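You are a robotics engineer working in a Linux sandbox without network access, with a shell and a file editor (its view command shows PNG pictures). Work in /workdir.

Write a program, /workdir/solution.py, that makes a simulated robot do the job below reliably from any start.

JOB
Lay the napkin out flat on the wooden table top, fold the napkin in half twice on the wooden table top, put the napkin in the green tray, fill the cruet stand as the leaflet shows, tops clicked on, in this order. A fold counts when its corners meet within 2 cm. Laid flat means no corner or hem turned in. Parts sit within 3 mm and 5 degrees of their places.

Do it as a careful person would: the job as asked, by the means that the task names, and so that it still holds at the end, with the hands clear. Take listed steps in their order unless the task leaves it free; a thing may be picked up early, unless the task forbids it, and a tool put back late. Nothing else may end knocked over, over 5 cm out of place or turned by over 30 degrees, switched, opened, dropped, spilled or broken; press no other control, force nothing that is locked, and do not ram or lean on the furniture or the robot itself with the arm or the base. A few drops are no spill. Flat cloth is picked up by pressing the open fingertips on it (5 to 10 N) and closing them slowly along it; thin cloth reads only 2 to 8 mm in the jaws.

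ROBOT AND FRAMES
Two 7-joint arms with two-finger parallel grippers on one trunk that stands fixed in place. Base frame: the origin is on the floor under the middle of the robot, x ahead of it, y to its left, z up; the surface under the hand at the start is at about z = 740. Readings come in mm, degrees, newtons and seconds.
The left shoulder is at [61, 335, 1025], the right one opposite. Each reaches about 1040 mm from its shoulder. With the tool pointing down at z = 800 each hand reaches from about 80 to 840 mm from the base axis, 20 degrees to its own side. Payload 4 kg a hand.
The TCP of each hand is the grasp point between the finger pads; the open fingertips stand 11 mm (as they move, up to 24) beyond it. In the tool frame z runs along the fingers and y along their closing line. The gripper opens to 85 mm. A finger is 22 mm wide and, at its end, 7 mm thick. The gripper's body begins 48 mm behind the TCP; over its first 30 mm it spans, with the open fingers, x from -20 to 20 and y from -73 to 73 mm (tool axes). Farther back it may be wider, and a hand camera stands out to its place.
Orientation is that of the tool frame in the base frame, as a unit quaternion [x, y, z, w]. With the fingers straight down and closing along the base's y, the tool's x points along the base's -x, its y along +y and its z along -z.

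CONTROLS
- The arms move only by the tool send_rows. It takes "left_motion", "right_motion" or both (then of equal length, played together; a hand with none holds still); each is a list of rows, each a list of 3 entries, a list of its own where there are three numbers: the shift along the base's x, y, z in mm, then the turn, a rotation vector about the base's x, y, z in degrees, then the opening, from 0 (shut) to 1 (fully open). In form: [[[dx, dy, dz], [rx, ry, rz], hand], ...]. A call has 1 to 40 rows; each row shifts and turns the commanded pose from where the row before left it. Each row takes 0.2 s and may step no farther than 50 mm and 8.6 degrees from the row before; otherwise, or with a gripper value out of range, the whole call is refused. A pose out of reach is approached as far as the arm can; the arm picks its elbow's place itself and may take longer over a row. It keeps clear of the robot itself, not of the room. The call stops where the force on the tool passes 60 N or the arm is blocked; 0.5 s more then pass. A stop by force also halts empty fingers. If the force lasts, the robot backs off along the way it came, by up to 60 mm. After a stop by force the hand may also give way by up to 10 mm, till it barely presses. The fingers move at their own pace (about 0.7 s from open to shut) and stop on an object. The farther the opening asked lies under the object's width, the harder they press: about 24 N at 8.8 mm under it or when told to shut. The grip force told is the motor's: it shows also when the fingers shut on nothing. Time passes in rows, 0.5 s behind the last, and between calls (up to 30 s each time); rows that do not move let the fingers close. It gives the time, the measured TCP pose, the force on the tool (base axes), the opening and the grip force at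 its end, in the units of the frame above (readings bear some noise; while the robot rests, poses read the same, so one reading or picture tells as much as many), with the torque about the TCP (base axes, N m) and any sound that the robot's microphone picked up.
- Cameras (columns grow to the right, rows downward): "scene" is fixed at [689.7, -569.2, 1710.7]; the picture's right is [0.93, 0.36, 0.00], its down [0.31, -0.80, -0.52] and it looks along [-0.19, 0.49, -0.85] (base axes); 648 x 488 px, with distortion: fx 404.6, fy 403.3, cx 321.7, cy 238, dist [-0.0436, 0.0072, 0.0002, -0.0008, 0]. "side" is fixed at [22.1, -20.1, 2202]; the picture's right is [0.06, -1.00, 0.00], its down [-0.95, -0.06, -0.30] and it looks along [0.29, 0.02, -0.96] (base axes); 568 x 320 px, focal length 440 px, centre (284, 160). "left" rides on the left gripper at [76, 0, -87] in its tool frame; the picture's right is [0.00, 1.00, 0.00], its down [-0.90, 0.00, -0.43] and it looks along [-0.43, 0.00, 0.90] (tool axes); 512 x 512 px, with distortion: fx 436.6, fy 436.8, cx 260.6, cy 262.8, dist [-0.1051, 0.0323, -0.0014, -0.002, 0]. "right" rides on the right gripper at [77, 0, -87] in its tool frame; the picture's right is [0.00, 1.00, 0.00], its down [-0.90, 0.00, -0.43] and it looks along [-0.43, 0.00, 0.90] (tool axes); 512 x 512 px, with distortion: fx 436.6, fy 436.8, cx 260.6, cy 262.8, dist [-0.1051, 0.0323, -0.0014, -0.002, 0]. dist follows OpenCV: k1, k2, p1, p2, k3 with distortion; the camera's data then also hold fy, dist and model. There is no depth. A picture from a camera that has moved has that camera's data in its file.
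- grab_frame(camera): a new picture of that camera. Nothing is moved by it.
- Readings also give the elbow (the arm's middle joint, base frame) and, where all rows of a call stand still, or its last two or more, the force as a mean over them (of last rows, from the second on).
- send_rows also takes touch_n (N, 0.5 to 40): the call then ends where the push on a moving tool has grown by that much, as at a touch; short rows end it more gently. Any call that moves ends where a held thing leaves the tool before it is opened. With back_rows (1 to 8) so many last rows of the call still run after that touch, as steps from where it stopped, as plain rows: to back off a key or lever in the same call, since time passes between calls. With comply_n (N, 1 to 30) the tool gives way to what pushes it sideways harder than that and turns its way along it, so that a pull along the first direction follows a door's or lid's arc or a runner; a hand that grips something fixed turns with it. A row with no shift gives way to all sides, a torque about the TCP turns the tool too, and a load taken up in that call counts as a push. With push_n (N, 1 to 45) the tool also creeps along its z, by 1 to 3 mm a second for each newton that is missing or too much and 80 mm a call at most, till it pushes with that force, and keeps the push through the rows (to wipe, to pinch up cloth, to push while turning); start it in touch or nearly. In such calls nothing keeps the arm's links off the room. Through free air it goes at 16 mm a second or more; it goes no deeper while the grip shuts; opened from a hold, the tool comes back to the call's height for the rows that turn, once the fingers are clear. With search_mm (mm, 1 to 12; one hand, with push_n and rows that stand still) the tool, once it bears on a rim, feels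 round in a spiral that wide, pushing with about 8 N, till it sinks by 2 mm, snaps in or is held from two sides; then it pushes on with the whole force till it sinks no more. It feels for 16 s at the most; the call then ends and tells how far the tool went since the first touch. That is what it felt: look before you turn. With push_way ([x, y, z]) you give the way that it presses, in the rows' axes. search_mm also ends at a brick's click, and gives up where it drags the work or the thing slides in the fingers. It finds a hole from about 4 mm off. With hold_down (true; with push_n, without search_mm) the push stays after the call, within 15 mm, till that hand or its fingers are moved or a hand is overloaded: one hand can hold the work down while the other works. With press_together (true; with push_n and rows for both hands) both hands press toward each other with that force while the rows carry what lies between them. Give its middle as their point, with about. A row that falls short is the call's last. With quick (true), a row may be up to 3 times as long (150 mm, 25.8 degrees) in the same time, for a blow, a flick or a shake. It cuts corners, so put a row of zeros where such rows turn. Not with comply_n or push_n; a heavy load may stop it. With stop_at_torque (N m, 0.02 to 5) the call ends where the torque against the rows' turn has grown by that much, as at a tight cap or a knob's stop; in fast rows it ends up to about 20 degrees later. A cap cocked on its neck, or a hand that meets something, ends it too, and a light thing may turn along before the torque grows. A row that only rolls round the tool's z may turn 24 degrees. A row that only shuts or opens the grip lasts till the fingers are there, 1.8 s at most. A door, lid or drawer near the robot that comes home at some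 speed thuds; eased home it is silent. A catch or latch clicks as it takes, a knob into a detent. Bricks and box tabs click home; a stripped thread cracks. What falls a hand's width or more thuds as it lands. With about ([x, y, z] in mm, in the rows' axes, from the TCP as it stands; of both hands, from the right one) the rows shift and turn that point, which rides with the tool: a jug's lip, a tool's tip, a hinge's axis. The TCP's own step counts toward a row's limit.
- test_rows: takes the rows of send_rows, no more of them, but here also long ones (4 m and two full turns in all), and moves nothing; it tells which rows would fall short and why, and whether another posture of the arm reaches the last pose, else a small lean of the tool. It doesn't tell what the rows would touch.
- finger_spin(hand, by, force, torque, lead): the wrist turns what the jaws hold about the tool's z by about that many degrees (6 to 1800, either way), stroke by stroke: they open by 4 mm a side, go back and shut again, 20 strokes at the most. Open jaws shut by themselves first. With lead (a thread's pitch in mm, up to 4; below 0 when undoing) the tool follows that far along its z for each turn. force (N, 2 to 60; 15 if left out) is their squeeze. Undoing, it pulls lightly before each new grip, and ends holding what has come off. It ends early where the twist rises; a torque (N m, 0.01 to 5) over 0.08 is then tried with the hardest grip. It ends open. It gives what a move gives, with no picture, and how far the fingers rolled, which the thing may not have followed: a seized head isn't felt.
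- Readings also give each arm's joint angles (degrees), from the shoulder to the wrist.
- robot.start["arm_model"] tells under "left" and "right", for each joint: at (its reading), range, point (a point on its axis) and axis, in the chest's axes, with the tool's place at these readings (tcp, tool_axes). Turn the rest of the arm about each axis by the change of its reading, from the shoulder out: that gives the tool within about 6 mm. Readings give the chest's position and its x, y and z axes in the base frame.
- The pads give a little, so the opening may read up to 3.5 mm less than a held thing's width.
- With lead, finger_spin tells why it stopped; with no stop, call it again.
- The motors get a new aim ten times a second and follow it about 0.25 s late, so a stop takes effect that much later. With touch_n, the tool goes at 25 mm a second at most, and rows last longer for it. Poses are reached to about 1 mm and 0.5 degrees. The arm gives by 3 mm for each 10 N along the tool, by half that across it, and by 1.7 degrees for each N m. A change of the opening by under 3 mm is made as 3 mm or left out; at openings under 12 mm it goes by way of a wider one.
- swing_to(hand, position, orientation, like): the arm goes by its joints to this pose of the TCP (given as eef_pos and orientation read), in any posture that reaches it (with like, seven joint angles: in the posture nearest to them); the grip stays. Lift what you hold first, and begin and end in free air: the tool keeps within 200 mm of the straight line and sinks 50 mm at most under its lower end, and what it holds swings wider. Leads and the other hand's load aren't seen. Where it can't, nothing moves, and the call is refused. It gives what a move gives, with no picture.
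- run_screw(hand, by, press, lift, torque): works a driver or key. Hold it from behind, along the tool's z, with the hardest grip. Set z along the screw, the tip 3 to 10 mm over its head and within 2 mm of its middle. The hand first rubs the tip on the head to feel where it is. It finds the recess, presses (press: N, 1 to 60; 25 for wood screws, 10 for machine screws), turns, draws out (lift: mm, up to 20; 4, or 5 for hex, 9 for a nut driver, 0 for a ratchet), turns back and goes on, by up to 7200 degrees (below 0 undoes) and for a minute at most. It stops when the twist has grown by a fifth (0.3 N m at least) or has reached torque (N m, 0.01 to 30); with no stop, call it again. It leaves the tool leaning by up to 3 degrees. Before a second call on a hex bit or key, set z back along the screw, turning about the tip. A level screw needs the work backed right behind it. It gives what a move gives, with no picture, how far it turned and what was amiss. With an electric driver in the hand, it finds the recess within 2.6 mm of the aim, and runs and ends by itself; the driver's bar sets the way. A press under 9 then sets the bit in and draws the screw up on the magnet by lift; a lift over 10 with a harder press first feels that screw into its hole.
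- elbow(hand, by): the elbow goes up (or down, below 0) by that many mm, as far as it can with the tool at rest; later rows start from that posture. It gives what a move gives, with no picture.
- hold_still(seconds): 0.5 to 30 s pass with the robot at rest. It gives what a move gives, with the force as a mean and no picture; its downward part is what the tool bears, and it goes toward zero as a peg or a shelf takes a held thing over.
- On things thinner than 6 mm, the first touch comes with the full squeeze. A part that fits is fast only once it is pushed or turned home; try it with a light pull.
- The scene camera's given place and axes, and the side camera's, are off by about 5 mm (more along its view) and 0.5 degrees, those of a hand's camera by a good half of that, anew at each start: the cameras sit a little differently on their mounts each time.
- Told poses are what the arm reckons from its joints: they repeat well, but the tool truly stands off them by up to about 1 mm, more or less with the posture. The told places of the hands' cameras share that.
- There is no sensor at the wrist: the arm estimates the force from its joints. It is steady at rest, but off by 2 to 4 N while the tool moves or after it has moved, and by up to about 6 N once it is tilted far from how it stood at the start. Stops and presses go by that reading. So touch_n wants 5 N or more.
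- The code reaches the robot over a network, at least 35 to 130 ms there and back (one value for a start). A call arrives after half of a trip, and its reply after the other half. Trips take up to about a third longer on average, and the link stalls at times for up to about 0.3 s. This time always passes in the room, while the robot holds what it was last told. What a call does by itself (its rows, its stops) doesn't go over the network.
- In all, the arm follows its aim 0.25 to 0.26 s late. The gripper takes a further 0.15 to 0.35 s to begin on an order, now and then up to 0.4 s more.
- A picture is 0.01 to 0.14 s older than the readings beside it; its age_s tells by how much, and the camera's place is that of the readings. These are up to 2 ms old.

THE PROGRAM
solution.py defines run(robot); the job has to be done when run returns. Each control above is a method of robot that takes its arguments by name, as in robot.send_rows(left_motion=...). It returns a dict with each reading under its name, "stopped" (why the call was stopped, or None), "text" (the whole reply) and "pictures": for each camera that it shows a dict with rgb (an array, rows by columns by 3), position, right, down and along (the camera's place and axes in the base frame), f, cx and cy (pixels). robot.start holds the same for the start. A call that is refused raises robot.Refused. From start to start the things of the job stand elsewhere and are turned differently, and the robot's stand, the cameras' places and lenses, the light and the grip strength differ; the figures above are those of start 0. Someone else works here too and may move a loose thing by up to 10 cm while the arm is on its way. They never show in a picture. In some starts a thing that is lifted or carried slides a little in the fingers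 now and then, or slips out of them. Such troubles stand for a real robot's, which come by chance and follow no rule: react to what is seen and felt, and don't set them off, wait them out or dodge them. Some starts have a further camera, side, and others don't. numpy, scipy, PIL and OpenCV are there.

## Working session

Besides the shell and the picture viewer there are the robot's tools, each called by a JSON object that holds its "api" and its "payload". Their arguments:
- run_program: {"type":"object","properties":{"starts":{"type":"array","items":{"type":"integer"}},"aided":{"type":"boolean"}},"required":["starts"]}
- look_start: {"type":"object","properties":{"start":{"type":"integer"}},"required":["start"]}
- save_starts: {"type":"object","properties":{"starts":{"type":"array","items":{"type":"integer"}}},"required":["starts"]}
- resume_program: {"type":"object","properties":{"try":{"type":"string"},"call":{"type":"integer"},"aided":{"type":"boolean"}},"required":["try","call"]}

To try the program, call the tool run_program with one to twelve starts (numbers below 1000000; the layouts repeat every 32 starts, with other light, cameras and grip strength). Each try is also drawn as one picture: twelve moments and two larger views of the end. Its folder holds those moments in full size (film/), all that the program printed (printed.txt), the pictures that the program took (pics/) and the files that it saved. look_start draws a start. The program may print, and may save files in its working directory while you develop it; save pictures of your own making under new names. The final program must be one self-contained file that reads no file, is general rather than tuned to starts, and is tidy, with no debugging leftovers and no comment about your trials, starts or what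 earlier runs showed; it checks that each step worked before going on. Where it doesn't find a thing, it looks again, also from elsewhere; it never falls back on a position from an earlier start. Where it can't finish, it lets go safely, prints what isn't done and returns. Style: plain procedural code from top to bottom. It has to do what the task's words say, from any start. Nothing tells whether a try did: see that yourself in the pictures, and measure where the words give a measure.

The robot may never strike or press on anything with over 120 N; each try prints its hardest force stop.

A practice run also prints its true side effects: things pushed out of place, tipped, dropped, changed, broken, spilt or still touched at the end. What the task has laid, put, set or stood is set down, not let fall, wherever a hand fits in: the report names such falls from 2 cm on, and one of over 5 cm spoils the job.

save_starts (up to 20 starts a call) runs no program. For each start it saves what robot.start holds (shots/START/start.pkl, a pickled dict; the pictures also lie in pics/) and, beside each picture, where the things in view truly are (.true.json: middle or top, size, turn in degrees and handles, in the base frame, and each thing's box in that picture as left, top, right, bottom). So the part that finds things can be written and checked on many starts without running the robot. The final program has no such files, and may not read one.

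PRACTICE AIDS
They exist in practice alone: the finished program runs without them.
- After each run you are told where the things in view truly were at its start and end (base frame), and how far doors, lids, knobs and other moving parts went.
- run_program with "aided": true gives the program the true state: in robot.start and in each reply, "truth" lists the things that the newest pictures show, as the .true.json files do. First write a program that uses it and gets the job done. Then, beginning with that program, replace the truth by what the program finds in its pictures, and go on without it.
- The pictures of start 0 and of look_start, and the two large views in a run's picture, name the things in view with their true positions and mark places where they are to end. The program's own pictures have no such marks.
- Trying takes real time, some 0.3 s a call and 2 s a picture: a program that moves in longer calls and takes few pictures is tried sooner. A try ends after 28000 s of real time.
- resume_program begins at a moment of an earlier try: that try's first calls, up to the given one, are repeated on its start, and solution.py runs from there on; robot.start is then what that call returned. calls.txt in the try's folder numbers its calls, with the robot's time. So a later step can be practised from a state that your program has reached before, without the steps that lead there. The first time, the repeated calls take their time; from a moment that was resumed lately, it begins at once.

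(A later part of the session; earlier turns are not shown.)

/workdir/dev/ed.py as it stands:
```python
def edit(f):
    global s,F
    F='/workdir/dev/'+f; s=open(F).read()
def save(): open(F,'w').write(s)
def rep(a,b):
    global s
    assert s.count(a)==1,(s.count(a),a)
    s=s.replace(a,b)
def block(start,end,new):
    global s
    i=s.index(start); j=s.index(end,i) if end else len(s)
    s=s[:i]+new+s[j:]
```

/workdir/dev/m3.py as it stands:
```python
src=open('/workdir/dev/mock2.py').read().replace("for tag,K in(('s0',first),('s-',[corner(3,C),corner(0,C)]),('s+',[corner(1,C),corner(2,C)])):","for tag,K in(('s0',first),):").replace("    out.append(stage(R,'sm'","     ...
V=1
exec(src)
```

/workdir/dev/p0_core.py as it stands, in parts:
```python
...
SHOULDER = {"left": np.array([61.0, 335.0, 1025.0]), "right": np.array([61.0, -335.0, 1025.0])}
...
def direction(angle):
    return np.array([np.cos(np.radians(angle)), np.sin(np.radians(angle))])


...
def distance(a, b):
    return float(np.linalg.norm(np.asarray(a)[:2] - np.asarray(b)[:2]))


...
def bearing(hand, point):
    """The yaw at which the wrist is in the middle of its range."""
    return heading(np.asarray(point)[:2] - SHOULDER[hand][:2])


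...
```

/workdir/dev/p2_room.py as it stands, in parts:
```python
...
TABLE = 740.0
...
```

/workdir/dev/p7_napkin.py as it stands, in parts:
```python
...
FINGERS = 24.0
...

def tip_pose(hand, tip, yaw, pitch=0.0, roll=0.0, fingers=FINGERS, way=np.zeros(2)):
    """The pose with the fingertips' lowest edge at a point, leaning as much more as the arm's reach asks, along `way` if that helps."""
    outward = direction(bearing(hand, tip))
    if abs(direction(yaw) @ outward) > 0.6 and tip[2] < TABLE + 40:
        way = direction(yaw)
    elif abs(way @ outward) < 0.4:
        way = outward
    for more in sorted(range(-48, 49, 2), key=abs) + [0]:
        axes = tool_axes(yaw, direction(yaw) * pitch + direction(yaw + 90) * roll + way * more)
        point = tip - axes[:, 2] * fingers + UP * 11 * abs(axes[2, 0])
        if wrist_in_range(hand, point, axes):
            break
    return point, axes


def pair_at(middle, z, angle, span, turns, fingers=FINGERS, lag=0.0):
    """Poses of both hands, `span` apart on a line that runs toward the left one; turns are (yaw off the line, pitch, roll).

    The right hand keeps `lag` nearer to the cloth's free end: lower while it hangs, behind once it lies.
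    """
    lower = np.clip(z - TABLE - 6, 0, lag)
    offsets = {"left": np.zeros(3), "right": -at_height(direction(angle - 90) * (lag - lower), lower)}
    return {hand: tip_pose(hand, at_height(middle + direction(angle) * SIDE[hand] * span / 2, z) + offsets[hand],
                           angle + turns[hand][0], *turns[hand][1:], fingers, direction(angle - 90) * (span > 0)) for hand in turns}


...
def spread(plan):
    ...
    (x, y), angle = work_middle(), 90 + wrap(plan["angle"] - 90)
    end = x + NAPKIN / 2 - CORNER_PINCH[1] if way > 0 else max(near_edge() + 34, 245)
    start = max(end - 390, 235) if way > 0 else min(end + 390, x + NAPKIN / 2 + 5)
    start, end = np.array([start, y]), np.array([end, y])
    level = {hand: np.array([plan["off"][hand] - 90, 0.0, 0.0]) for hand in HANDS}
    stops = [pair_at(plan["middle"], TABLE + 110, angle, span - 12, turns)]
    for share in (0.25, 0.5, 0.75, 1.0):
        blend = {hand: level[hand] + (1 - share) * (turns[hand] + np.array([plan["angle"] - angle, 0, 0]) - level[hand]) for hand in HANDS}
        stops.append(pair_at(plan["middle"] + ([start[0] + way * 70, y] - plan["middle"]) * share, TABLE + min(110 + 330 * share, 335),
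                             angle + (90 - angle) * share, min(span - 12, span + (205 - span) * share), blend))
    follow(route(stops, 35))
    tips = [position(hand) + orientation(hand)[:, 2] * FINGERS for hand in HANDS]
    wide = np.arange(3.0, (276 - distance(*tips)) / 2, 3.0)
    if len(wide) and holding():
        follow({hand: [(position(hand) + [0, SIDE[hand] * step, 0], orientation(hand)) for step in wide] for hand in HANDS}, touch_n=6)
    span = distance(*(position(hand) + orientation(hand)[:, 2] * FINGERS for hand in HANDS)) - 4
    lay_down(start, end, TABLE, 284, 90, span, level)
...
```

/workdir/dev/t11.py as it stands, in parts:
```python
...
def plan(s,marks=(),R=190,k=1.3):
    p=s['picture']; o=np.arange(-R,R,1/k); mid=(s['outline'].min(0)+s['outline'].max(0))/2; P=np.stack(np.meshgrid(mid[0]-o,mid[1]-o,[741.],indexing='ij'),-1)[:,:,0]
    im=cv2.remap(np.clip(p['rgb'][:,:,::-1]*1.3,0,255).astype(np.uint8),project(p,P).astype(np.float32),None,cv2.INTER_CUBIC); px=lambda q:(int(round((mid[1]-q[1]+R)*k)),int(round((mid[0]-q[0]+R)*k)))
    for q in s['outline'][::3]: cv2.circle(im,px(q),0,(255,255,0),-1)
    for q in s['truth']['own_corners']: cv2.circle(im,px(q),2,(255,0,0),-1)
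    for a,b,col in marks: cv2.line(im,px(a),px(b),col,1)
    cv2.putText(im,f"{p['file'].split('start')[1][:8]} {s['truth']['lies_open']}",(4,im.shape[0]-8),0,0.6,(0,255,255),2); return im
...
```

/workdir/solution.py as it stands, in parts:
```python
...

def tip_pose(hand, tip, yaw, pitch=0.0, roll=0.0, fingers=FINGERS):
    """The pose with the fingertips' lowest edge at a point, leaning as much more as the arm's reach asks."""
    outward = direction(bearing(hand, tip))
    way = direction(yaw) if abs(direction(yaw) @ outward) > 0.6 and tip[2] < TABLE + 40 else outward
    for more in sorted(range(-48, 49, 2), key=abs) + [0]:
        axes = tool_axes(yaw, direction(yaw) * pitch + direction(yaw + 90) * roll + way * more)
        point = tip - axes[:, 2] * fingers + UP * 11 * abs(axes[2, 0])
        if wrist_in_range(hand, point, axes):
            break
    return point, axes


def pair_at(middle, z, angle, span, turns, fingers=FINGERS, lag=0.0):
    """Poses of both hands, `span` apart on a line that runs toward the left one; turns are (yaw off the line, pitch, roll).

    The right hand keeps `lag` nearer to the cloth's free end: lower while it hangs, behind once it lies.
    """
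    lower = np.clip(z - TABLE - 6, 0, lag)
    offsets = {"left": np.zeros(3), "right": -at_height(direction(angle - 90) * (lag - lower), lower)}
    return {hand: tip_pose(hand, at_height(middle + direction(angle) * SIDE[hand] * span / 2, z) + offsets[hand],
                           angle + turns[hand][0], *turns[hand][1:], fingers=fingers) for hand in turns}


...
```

```bash
cd /workdir && python3 - <<'E'
exec(open('/workdir/dev/ed.py').read())
edit('p7_napkin.py')
rep('''fingers=FINGERS, way=np.zeros(2)):
    """The pose with the fingertips' lowest edge at a point, leaning as much more as the arm's reach asks, along `way` if that helps."""
    outward = direction(bearing(hand, tip))
    if abs(direction(yaw) @ outward) > 0.6 and tip[2] < TABLE + 40:
        way = direction(yaw)
    elif abs(way @ outward) < 0.4:
        way = outward
''','''fingers=FINGERS):
    """The pose with the fingertips' lowest edge at a point, leaning as much more as the arm's reach asks."""
    way = outward = direction(bearing(hand, tip))
    if abs(direction(yaw) @ outward) > 0.6 and tip[2] < TABLE + 40:
        way = direction(yaw)
    elif tip[0] < 420 and tip[2] > TABLE + 120 and distance(tip, SHOULDER[hand]) < 520:
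        way = direction(0)
''')
rep(', fingers, direction(angle - 90) * (span > 0))',', fingers=fingers)')
rep('''([start[0] + way * 70, y] - plan["middle"])''','''([x, y] - plan["middle"])''')
save()
E
(timeout 500 python3 dev/mock2.py 0 4 7 9 11 13 16 & timeout 500 python3 dev/mock2.py 17 20 23 26 30 2 5; wait) 2>&1 | cut -c1-150; python3 dev/m3.py 9 | sed -n 22,40p
```

```text
0 [470.  15.] s0[35s gap32 l-20/0 r-96/0] s-[31s ] s+[32s ] sm[50s ] f1[26s ] f2[42s  l90/8] tr[29s lean20 l90/20 r90/20] fe[22s ] 1s
17 [ 438. -131.] s0[34s gap24 l-20/0 r-102/0] s-[30s ] s+[31s ] sm[52s ] f1[31s ] f2[42s  l90/8] tr[29s lean25 l90/25 r90/14] fe[21s ] 1s
4 [458.  18.] s0[36s gap8 l-20/0 r-100/0] s-[31s ] s+[32s ] sm[50s ] f1[26s ] f2[42s  l90/8] tr[29s lean25 l90/25 r90/14] fe[22s ] 1s
20 [ 446. -140.] s0[34s  l-20/8 r-102/0] s-[30s ] s+[31s ] sm[52s ] f1[31s ] f2[42s  l90/8] tr[29s lean25 l90/25 r90/14] fe[21s ] 1s
7 [ 546. -174.] s0[35s lean22 l-20/22 r-102/6] s-[29s ] s+[32s ] sm[53s ] f1[25s ] f2[42s  l90/8] tr[29s lean25 l90/25 r90/14] fe[22s ] 1s
23 [ 546. -108.] s0[35s lean30 l-20/30 r-102/6] s-[30s ] s+[32s ] sm[53s ] f1[26s ] f2[42s  l90/8] tr[29s  l90/14 r-90/8] fe[22s ] 1s
26 [446. -65.] NOHOLD s0[2s  l0/0] s-[31s ] s+[31s ] sm[53s ] f1[26s ] f2[42s  l90/8] tr[30s lean25 l90/25 r90/14] fe[22s ] 1s
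9 [422. -25.] s0[33s  l-20/0 r-99/0] s-[31s q26] s+[30s ] sm[53s ] f1[26s ] f2[42s  l90/8] tr[30s lean25 l90/25 r90/14] fe[21s ] 1s
30 [426. -37.] NOHOLD s0[2s  l0/0] s-[30s ] s+[30s ] sm[53s ] f1[26s ] f2[42s  l90/8] tr[29s lean25 l90/25 r90/14] fe[22s ] 1s
11 [470.  30.] s0[34s  l-20/0 r-94/0] s-[31s ] s+[32s ] sm[50s reach724] f1[27s ] f2[42s  l90/8] tr[30s lean20 l90/20 r90/20] fe[22s ] 1s
13 [438.  -9.] NOHOLD s0[2s  l0/0] s-[31s ] s+[31s ] sm[49s ] f1[26s ] f2[42s  l90/8] tr[30s lean25 l90/25 r90/14] fe[22s ] 1s
2 [ 462. -100.] s0[36s gap13 l-20/0 r-102/0] s-[31s ] s+[31s ] sm[52s ] f1[26s ] f2[42s  l90/8] tr[30s lean25 l90/25 r90/14] fe[22s ] 1s
16 [496. -22.] s0[35s  l-20/2 r-102/0] s-[30s ] s+[32s ] sm[49s ] f1[26s ] f2[42s  l90/8] tr[29s lean20 l90/20 r90/20] fe[22s ] 1s
5 [470. -22.] s0[35s  l-20/0 r-102/0] s-[31s ] s+[31s ] sm[49s ] f1[26s ] f2[42s  l90/8] tr[29s lean25 l90/25 r90/14] fe[22s ] 1s
l [ 422.   78. 1099.] y0 l[0. 0.] w[586.  18.] r [ 422. -129. 1099.] y3 l[0. 0.] w[566.  14.] 85
l [ 422.   87. 1099.] y0 l[0. 0.] w[582.  17.] r [ 422. -138. 1099.] y3 l[0. 0.] w[563.  13.] 103
l [ 422.   96. 1099.] y0 l[0. 0.] w[579.  16.] r [ 422. -147. 1099.] y3 l[0. 0.] w[560.  13.] 121
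l [ 422.  105. 1099.] y0 l[0. 0.] w[575.  16.] r [ 422. -156. 1099.] y3 l[0. 0.] w[557.  12.] 139
l [ 402.  111. 1097.] y0 l[-3.  0.] w[568.  15.] r [ 403. -161. 1097.] y3 l[-3.  0.] w[552.  12.] 150
l [ 343.  110. 1091.] y0 l[-11.   0.] w[550.  13.] r [ 344. -161. 1091.] y3 l[-13.   0.] w[540.  12.] 149
l [ 284.  110. 1085.] y0 l[-19.   0.] w[529.  12.] r [ 286. -160. 1084.] y3 l[-23.  -0.] w[520.  11.] 148
l [ 258.  109. 1070.] y0 l[-22.   0.] w[509.  11.] r [ 259. -160. 1070.] y3 l[-26.   0.] w[497.  10.] 147
l [ 295.  109. 1040.] y0 l[-12.   0.] w[491.  10.] r [ 297. -160. 1041.] y3 l[-18.   0.] w[487.  11.] 147
l [ 332.  109. 1015.] y-0 l[-4.  0.] w[476.  11.] r [ 335. -160. 1016.] y3 l[-10.   0.] w[475.  11.] 147
l [372. 109. 984.] y0 l[-0.  0.] w[469.  14.] r [ 372. -160.  984.] y3 l[0. 0.] w[447.  11.] 147
l [413. 109. 948.] y0 l[-0.  0.] w[478.  21.] r [ 413. -160.  948.] y3 l[0. 0.] w[457.  18.] 147
l [454. 109. 906.] y-0 l[-0.  0.] w[491.  28.] r [ 454. -160.  906.] y3 l[0. 0.] w[470.  25.] 147
l [495. 109. 859.] y-0 l[-0.  0.] w[510.  36.] r [ 495. -160.  859.] y3 l[0. 0.] w[489.  33.] 147
l [536. 109. 807.] y0 l[-0.  0.] w[534.  44.] r [ 536. -160.  807.] y3 l[0. 0.] w[514.  42.] 147
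l [563. 109. 770.] y0 l[-0.  0.] w[553.  50.] r [ 563. -160.  770.] y3 l[0. 0.] w[535.  48.] 147
l [563. 109. 792.] y0 l[-0.  0.] w[556.  48.] r [ 563. -160.  792.] y3 l[0. 0.] w[537.  46.] 147
l [563. 109. 860.] y0 l[-0.  0.] w[569.  42.] r [ 563. -160.  860.] y3 l[0. 0.] w[551.  40.] 147
```

```bash
cd /workdir; ls; ls dev; wc -l dev/p*.py
```

```text
__pycache__
dev
pics
runs
shots
solution.py
start0
view
base0.py
build.sh
cam.py
cl.sh
data.py
ed.py
layout.py
lg.py
m3.py
mock.py
mock2.py
mont.py
moves.py
nl.py
old_p7.txt
p0_core.py
p1_look.py
p2_room.py
p3_find.py
p4_survey.py
p5_parts.py
p6_cloth.py
p7_napkin.py
p8_job.py
p9_run.py
show.sh
t1.py
t10.py
t11.py
t12.py
t13.py
t14.py
t2.py
t3.py
t4.py
t5.py
t6.py
t7.py
t8.py
t9.py
truth.py
v.py
x1.py
x2.py
x3.py
x4.py
x5.py
x6.py
x7.py
x7.sh
x7base.py
xcloth.py
xlib.py
  257 dev/p0_core.py
  134 dev/p1_look.py
  154 dev/p2_room.py
  228 dev/p3_find.py
  166 dev/p4_survey.py
  368 dev/p5_parts.py
  105 dev/p6_cloth.py
  496 dev/p7_napkin.py
   35 dev/p8_job.py
   11 dev/p9_run.py
 1954 total
```

```bash
cd /workdir; cat dev/p0_core.py dev/p1_look.py
```

```text
import cv2
import numpy as np
from scipy import ndimage, optimize
from scipy.spatial.transform import Rotation

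# All lengths are in mm and all angles in degrees, in the base frame.
HANDS = ("left", "right")
SHOULDER = {"left": np.array([61.0, 335.0, 1025.0]), "right": np.array([61.0, -335.0, 1025.0])}
UP = np.array([0.0, 0.0, 1.0])
FULL_OPENING = 85.0
CAMERA_IN_TOOL = np.array([76.5, 0.0, -87.0])
CAMERA_PITCH = 25.4
UPPER_ARM, FOREARM, TOOL_LENGTH = 420.8, 314.3, 310.0
ARM_REACH = (258.0, 716.0)

# What the program knows: the robot, its last reply, the grips asked for and all that was seen.
state = {}


class Unfinished(Exception):
    """A step of the job could not be done."""


class Lost(Exception):
    """The hand missed a thing, or no longer has it."""


# ---------------------------------------------------------------- geometry

def unit(vector):
    vector = np.asarray(vector, float)
    return vector / max(np.linalg.norm(vector), 1e-9)


def heading(vector):
    return np.degrees(np.arctan2(vector[1], vector[0]))


def direction(angle):
    return np.array([np.cos(np.radians(angle)), np.sin(np.radians(angle))])


def wrap(angle, period=360.0):
    return (angle + period / 2) % period - period / 2


def at_height(xy, z):
    return np.array([xy[0], xy[1], z], float)


def distance(a, b):
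    return float(np.linalg.norm(np.asarray(a)[:2] - np.asarray(b)[:2]))


def turn(rotation_vector):
    return Rotation.from_rotvec(rotation_vector, degrees=True).as_matrix()


def turn_between(first, second):
    return Rotation.from_matrix(second @ first.T).as_rotvec(degrees=True)


def tool_axes(yaw, lean=(0.0, 0.0)):
    """Fingers down with the camera on the side `yaw`, then tipped so that they point along `lean`."""
    return turn([lean[1], -lean[0], 0.0]) @ turn([0.0, 0.0, yaw]) @ np.diag([1.0, -1.0, -1.0])


def yaw_and_lean(axes):
    lean = unit(axes[:2, 2]) * np.degrees(np.arccos(np.clip(-axes[2, 2], -1, 1)))
    return heading(turn([-lean[1], lean[0], 0.0]) @ axes[:, 0]), lean


def bearing(hand, point):
    """The yaw at which the wrist is in the middle of its range."""
    return heading(np.asarray(point)[:2] - SHOULDER[hand][:2])


def arm_shape(hand, point, axes):
    """The wrist's distance from the shoulder, and how far the upper arm leans out with the elbow at its highest."""
    wrist = point - TOOL_LENGTH * axes[:, 2] - SHOULDER[hand]
    reach = np.linalg.norm(wrist)
    spread = np.arccos(min((UPPER_ARM ** 2 + reach ** 2 - FOREARM ** 2) / (2 * UPPER_ARM * reach), 1.0))
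    return reach, np.degrees(np.arccos(wrist[2] / reach) - spread)


def wrist_in_range(hand, point, axes, slack=0.0):
    """The upper arm has to stay leaning out: upright, it lets the shoulder wind round to its end stop."""
    reach, leaning = arm_shape(hand, point, axes)
    return ARM_REACH[0] - slack < reach < ARM_REACH[1] + slack and leaning > 10 - slack / 2


def comfortable(hand, point, axes):
    """Whether a pose lies well within the arm's range."""
    return wrist_in_range(hand, point, axes) and abs(wrap(yaw_and_lean(axes)[0] - bearing(hand, point))) <= 135


def eased(hand, point, axes):
    """The pose with the fingers leaning as much farther out or in as the arm's reach asks."""
    outward = direction(bearing(hand, point))
    for angle in sorted(range(-45, 60, 3), key=abs):
        leaning = turn([outward[1] * angle, -outward[0] * angle, 0.0]) @ axes
        if wrist_in_range(hand, point, leaning):
            return point, leaning
    return point, axes


# ---------------------------------------------------------------- motion

def reading(hand, name):
    return np.array(state["reply"][f"{hand}_{name}"], float)


def position(hand):
    return reading(hand, "eef_pos")


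def orientation(hand):
    return Rotation.from_quat(reading(hand, "orientation")).as_matrix()


def opening(hand):
    return float(reading(hand, "opening"))


def wound_yaw(hand):
    """The hand's yaw, with the full turn that its last joint stands in."""
    model = state["robot"].start["arm_model"][hand]
    sense = -np.sign(np.dot(model["axis"][6], model["tool_axes"][2]))
    rough = sense * reading(hand, "joint angles")[6] + bearing(hand, position(hand))
    return rough + wrap(yaw_and_lean(orientation(hand))[0] - rough)


def posture(hand, point, axes):
    """A pose as six numbers that can be blended without passing the wrist's end stop."""
    yaw, lean = yaw_and_lean(axes)
    return np.r_[point, bearing(hand, point) + wrap(yaw - bearing(hand, point)), lean]


def route(stops, speed=45.0, origin=None):
    """Poses along straight lines through stops {hand: (point, axes)}, from an origin or from where the hands are."""
    here = {hand: posture(hand, *origin[hand]) if origin else
            np.r_[position(hand), wound_yaw(hand), yaw_and_lean(orientation(hand))[1]] for hand in stops[0]}
    paths = {hand: [] for hand in here}
    turn_rate = min(8.0, speed / 3 + 1)
    for stop in stops:
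        steps = {hand: posture(hand, *pose) - here[hand] for hand, pose in stop.items()}
        count = int(max(max(np.linalg.norm(step[:3]) / speed, np.linalg.norm(step[3:]) / turn_rate)
                        for step in steps.values())) + 1
        for hand, step in steps.items():
            values = here[hand] + np.outer(np.arange(1, count + 1) / count, step)
            paths[hand] += [(value[:3], tool_axes(value[3], value[4:])) for value in values]
            here[hand] = values[-1]
    return paths


def path_to(goals, speed=45.0):
    return route([goals], speed)


def rows_along(paths):
    motions = {}
    for hand, path in paths.items():
        poses = [(position(hand), orientation(hand))] + list(path)
        motions[f"{hand}_motion"] = [
            [(b[0] - a[0]).tolist(), turn_between(a[1], b[1]).tolist(), state["grip"][hand] / FULL_OPENING]
            for a, b in zip(poses, poses[1:])]
    return motions


def send(motions, **options):
    """Plays rows of any number; returns why they were stopped, or None."""
    for first in range(0, len(next(iter(motions.values()))), 40):
        part = {name: rows[first:first + 40] for name, rows in motions.items()}
        state["reply"] = state["robot"].send_rows(**part, **options)
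        state["clicks"] += any(line.startswith("heard") and "snap" in line for line in state["reply"]["text"].splitlines())
        if state["reply"]["stopped"]:
            break
    return state["reply"]["stopped"]


def follow(paths, **options):
    return send(rows_along(paths), **options)


def move(hand, point, axes=None, speed=45.0, **options):
    axes = orientation(hand) if axes is None else axes
    return follow(path_to({hand: (np.asarray(point, float), axes)}, speed), **options)


def shift(hands, step, speed=45.0, **options):
    return follow(path_to({hand: (position(hand) + step, orientation(hand)) for hand in hands}, speed), **options)


def stands_at(hand, point, axes):
    return np.linalg.norm(position(hand) - point) < 4 and np.linalg.norm(turn_between(orientation(hand), axes)) < 3


def raise_elbow(hand, droop=45.0):
    """Brings the elbow back up where it has sunk to one side."""
    highest = SHOULDER[hand][2] + UPPER_ARM * np.cos(np.radians(arm_shape(hand, position(hand), orientation(hand))[1]))
    if highest - reading(hand, "elbow")[2] > droop:
        state["reply"] = state["robot"].elbow(hand=hand, by=float(highest - reading(hand, "elbow")[2]))


def in_reach(paths):
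    sparse = {hand: path[::-(len(path) // 40 + 1)][::-1] for hand, path in paths.items()}
    motions = rows_along(sparse)
    return "fall short" not in state["robot"].test_rows(**motions)["text"]


def set_grip(hands, widths, **options):
    """Takes the fingers through the given openings while the hands stand still."""
    still = [0.0, 0.0, 0.0]
    rows = [[still, still, float(width) / FULL_OPENING] for width in widths]
    state["grip"].update({hand: float(widths[-1]) for hand in hands})
    return send({f"{hand}_motion": rows for hand in hands}, **options)


def fingertip_reach(width):
    """How far the fingertips stand beyond the TCP at an opening."""
    return float(np.interp(width, [0, 20, 35, 50, 65, 75, 85], [24.4, 24.2, 23.3, 21.5, 18.5, 15.4, 11.0]))


# ---------------------------------------------------------------- cameras

def project(picture, points):
    """Pixel places of points."""
    offset = np.asarray(points, float) - picture["position"]
    depth = np.maximum(offset @ picture["along"], 1.0)
    x = np.clip(offset @ picture["right"] / depth, -1.2, 1.2)
    y = np.clip(offset @ picture["down"] / depth, -1.2, 1.2)
    k1, k2, p1, p2, k3 = picture.get("dist", np.zeros(5))
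    r = x * x + y * y
    scale = 1 + r * (k1 + r * (k2 + r * k3))
    return np.stack([picture["cx"] + picture["f"] * (x * scale + 2 * p1 * x * y + p2 * (r + 2 * x * x)),
                     picture["cy"] + picture.get("fy", picture["f"]) * (y * scale + p1 * (r + 2 * y * y) + 2 * p2 * x * y)], -1)


def sight_lines(picture, pixels):
    """Unit vectors from the camera through pixels."""
    matrix = np.array([[picture["f"], 0, picture["cx"]], [0, picture.get("fy", picture["f"]), picture["cy"]], [0, 0, 1]])
    flat = cv2.undistortPoints(np.asarray(pixels, float).reshape(-1, 1, 2), matrix,
                               np.asarray(picture.get("dist", np.zeros(5)), float)).reshape(-1, 2)
    lines = np.outer(flat[:, 0], picture["right"]) + np.outer(flat[:, 1], picture["down"]) + picture["along"]
    return lines / np.linalg.norm(lines, axis=1, keepdims=True)


def on_level(picture, pixels, z):
    """Where the sight lines through pixels meet the level z."""
    lines = sight_lines(picture, pixels)
    return picture["position"] + lines * ((z - picture["position"][2]) / lines[:, 2:])


def looking_down(camera_point, yaw=0.0, lean=(0.0, 0.0)):
    """The hand's pose that puts its camera at a point, looking down but for `lean`."""
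    axes = turn([lean[1], -lean[0], 0.0]) @ tool_axes(yaw, direction(yaw) * CAMERA_PITCH)
    return camera_point - axes @ CAMERA_IN_TOOL, axes


# ---------------------------------------------------------------- pictures

# Tints are the logs of red over green and of green over blue; colours are ranges of tint, less the wood's.
WOOD_TINT = np.array([0.38, 0.47])
COLOURS = {"oil cruet": ((-9, -0.5), (0.0, 9)), "vinegar cruet": ((-0.15, 9), (-9, -0.6)),
           "cheese shaker": ((-0.25, 0.3), (0.6, 9)), "chili shaker": ((0.55, 9), (-0.5, 0.3)),
           "grey": ((-0.55, -0.12), (-0.6, -0.15)), "tray": ((-9, -0.38), (-0.55, -0.05)),
           "stand": ((-0.17, 0.15), (-0.45, -0.13)), "red": ((0.22, 9), (-0.7, -0.05)), "cloth": ((-0.42, 9), (-0.8, -0.15))}


def blurred(layer, sigma):
    return cv2.GaussianBlur(layer, (0, 0), sigma)


def disc(size):
    return cv2.getStructuringElement(cv2.MORPH_ELLIPSE, (int(size) | 1, int(size) | 1))


def edge_field(logs):
    """Edges as vectors at twice their angle, of a length that levels off at one."""
    across, down = (cv2.Sobel(logs, cv2.CV_32F, *order, scale=1 / 8) for order in ((1, 0), (0, 1)))
    field = np.dstack([(down ** 2 - across ** 2).mean(2), (-2 * across * down).mean(2)])
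    length = np.linalg.norm(field, axis=2, keepdims=True) + 1e-9
    return field / np.sqrt(length) / (np.sqrt(length) + 0.05)


def finger_mask(picture, point, axes, width):
    mask = np.zeros(picture["rgb"].shape[:2], np.uint8)
    for side in (1, -1):
        corners = [(x, side * (width / 2 + y), fingertip_reach(width) - back)
                   for half, ys, back in ((13, (-2, 10), -2), (14, (-2, 22), 36), (20, (-8, 40), 60))
                   for x in (half, -half) for y in ys]
        outline = cv2.convexHull(project(picture, point + np.array(corners) @ axes.T).astype(np.int32))
        cv2.fillConvexPoly(mask, outline, 1)
    return mask > 0


def prepared(picture, hand, point, axes, width):
    """Adds to a picture its colours as told from the table's wood, its edges and its dark spots."""
    picture = {key: np.array(value, float) if isinstance(value, list) else value for key, value in picture.items()}
    logs = np.log(blurred(picture["rgb"].astype(np.float32), 0.8) + 6)
    tint = logs[..., :2] - logs[..., 1:]
    picture.update(light=logs.mean(2), edges=edge_field(logs))
    if hand not in state["cameras"]:
        wood = np.linalg.norm(tint - WOOD_TINT, axis=2) < 0.3
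        state["cameras"][hand] = {"wood": np.median(tint[wood], axis=0), "shift": mount_shift(picture, point, axes, width)}
    picture["position"] = picture["position"] + axes @ state["cameras"][hand]["shift"]
    picture["tint"] = tint - state["cameras"][hand]["wood"]
    picture["clear"] = (~finger_mask(picture, point, axes, width)).astype(np.float32)
    return picture


def look(hand):
    picture = state["robot"].grab_frame(camera=hand)["pictures"][hand]
    return prepared(picture, hand, position(hand), orientation(hand), opening(hand))


def sample(layer, pixels):
    """A layer's values at pixel places; zero outside the picture."""
    flat = pixels.reshape(-1, 2).astype(np.float32)
    rows = np.resize(flat, (len(flat) // 1024 + 1, 1024, 2))
    values = cv2.remap(layer, rows, None, cv2.INTER_LINEAR)
    return values.reshape(-1, *layer.shape[2:])[:len(flat)].reshape(*pixels.shape[:-1], *layer.shape[2:])


def edge_match(picture, points, tangents, sigma):
    """How well the picture has edges that run along the tangents at the points."""
    pixels = project(picture, points)
    run = project(picture, points + tangents) - pixels
    angle = 2 * np.arctan2(run[..., 1], run[..., 0])
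    field = sample(softened(picture, "edges", sigma), pixels)
    return field[..., 0] * np.cos(angle) + field[..., 1] * np.sin(angle)


def step_up(values, level, width):
    return np.clip((values - level) / width + 0.5, 0, 1)


def cue(picture, name):
    """How much each pixel shows a colour, a small hole or something black, from 0 to 1."""
    light = picture["light"]
    per_mm = picture["f"] / (picture["position"][2] - TABLE)
    if name == "checks":
        return cv2.morphologyEx(cue(picture, "red"), cv2.MORPH_CLOSE, np.ones((int(26 * per_mm) | 1,) * 2))
    if name == "redness":
        return step_up(picture["tint"][..., 0], 0.1, 0.8)
    if name == "paleness":
        return -picture["tint"][..., 1]
    if name == "hole":
        xx, yy, xy = (cv2.Sobel(blurred(light, per_mm), cv2.CV_32F, *order, scale=0.25) for order in ((2, 0), (0, 2), (1, 1)))
        return step_up(((xx + yy) / 2 - np.hypot((xx - yy) / 2, xy)) * (per_mm ** 2 + 1), 0.08, 0.12)
    if name == "black":
        around = cv2.morphologyEx(light, cv2.MORPH_CLOSE, np.ones((int(45 * per_mm) | 1,) * 2))
        return step_up(around - light, 0.6, 1.0) * step_up(-np.abs(picture["tint"][..., 0] + 0.3), -0.2, 0.15)
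    bounds = [step_up(picture["tint"][..., index], low, 0.14) * step_up(-picture["tint"][..., index], -high, 0.14)
              for index, (low, high) in enumerate(COLOURS[name])]
    return bounds[0] * bounds[1]


def softened(picture, name, sigma):
    if (name, sigma) not in picture:
        layer = picture[name] if name in picture else cue(picture, name)
        picture[name, sigma] = blurred(layer, sigma)
    return picture[name, sigma]


def best_fit(score, guesses, spread):
    """The values, from the guesses on, that score best, and their score. The pictures sharpen as it goes."""
    random, values, spread = np.random.default_rng(0), np.array(guesses, float), np.array(spread, float)
    for sigma in (2.0, 2.0, 2.0, 1.0, 1.0, 1.0, 1.0, 1.0, 1.0):
        marks = score(values, sigma)
        best = values[np.argsort(-marks)[:12]]
        values = np.vstack([best, np.repeat(best, 14, axis=0) + random.normal(size=(14 * len(best), len(spread))) * spread])
        spread = spread * 0.66
    return best[0], float(marks.max())


def mount_shift(picture, point, axes, width):
    """How far the camera sits from its told place, in the tool frame, judged by where it sees the fingertips."""
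    tip, half = fingertip_reach(width), width / 2
    marks = [((x, half, tip), (0, -0.7, 0.7)) for x in np.linspace(-9, 6, 8)]
    marks += [((-11, half, tip - back), (-0.7, -0.7, 0)) for back in np.linspace(4, 24, 8)]
    marks += [((8, half + y, tip), (0.7, 0, 0.7)) for y in np.linspace(2, 5, 8)]
    points, outward = np.concatenate([marks, np.array(marks) * [1, -1, 1]]).transpose(1, 0, 2)

    def score(shifts, sigma):
        inside, outside = (sample(softened(picture, "light", sigma),
                                  project(picture, point + (points + side * sigma * outward - shifts[:, None]) @ axes.T))
                           for side in (-0.4, 0.4))
        return np.tanh(np.exp(outside - inside) / 3 - 1 / 3).mean(1)

    return best_fit(score, np.mgrid[-8:9:2, -8:9:2, -8:9:4].reshape(3, -1).T, [1.5, 1.5, 2.0])[0]
```

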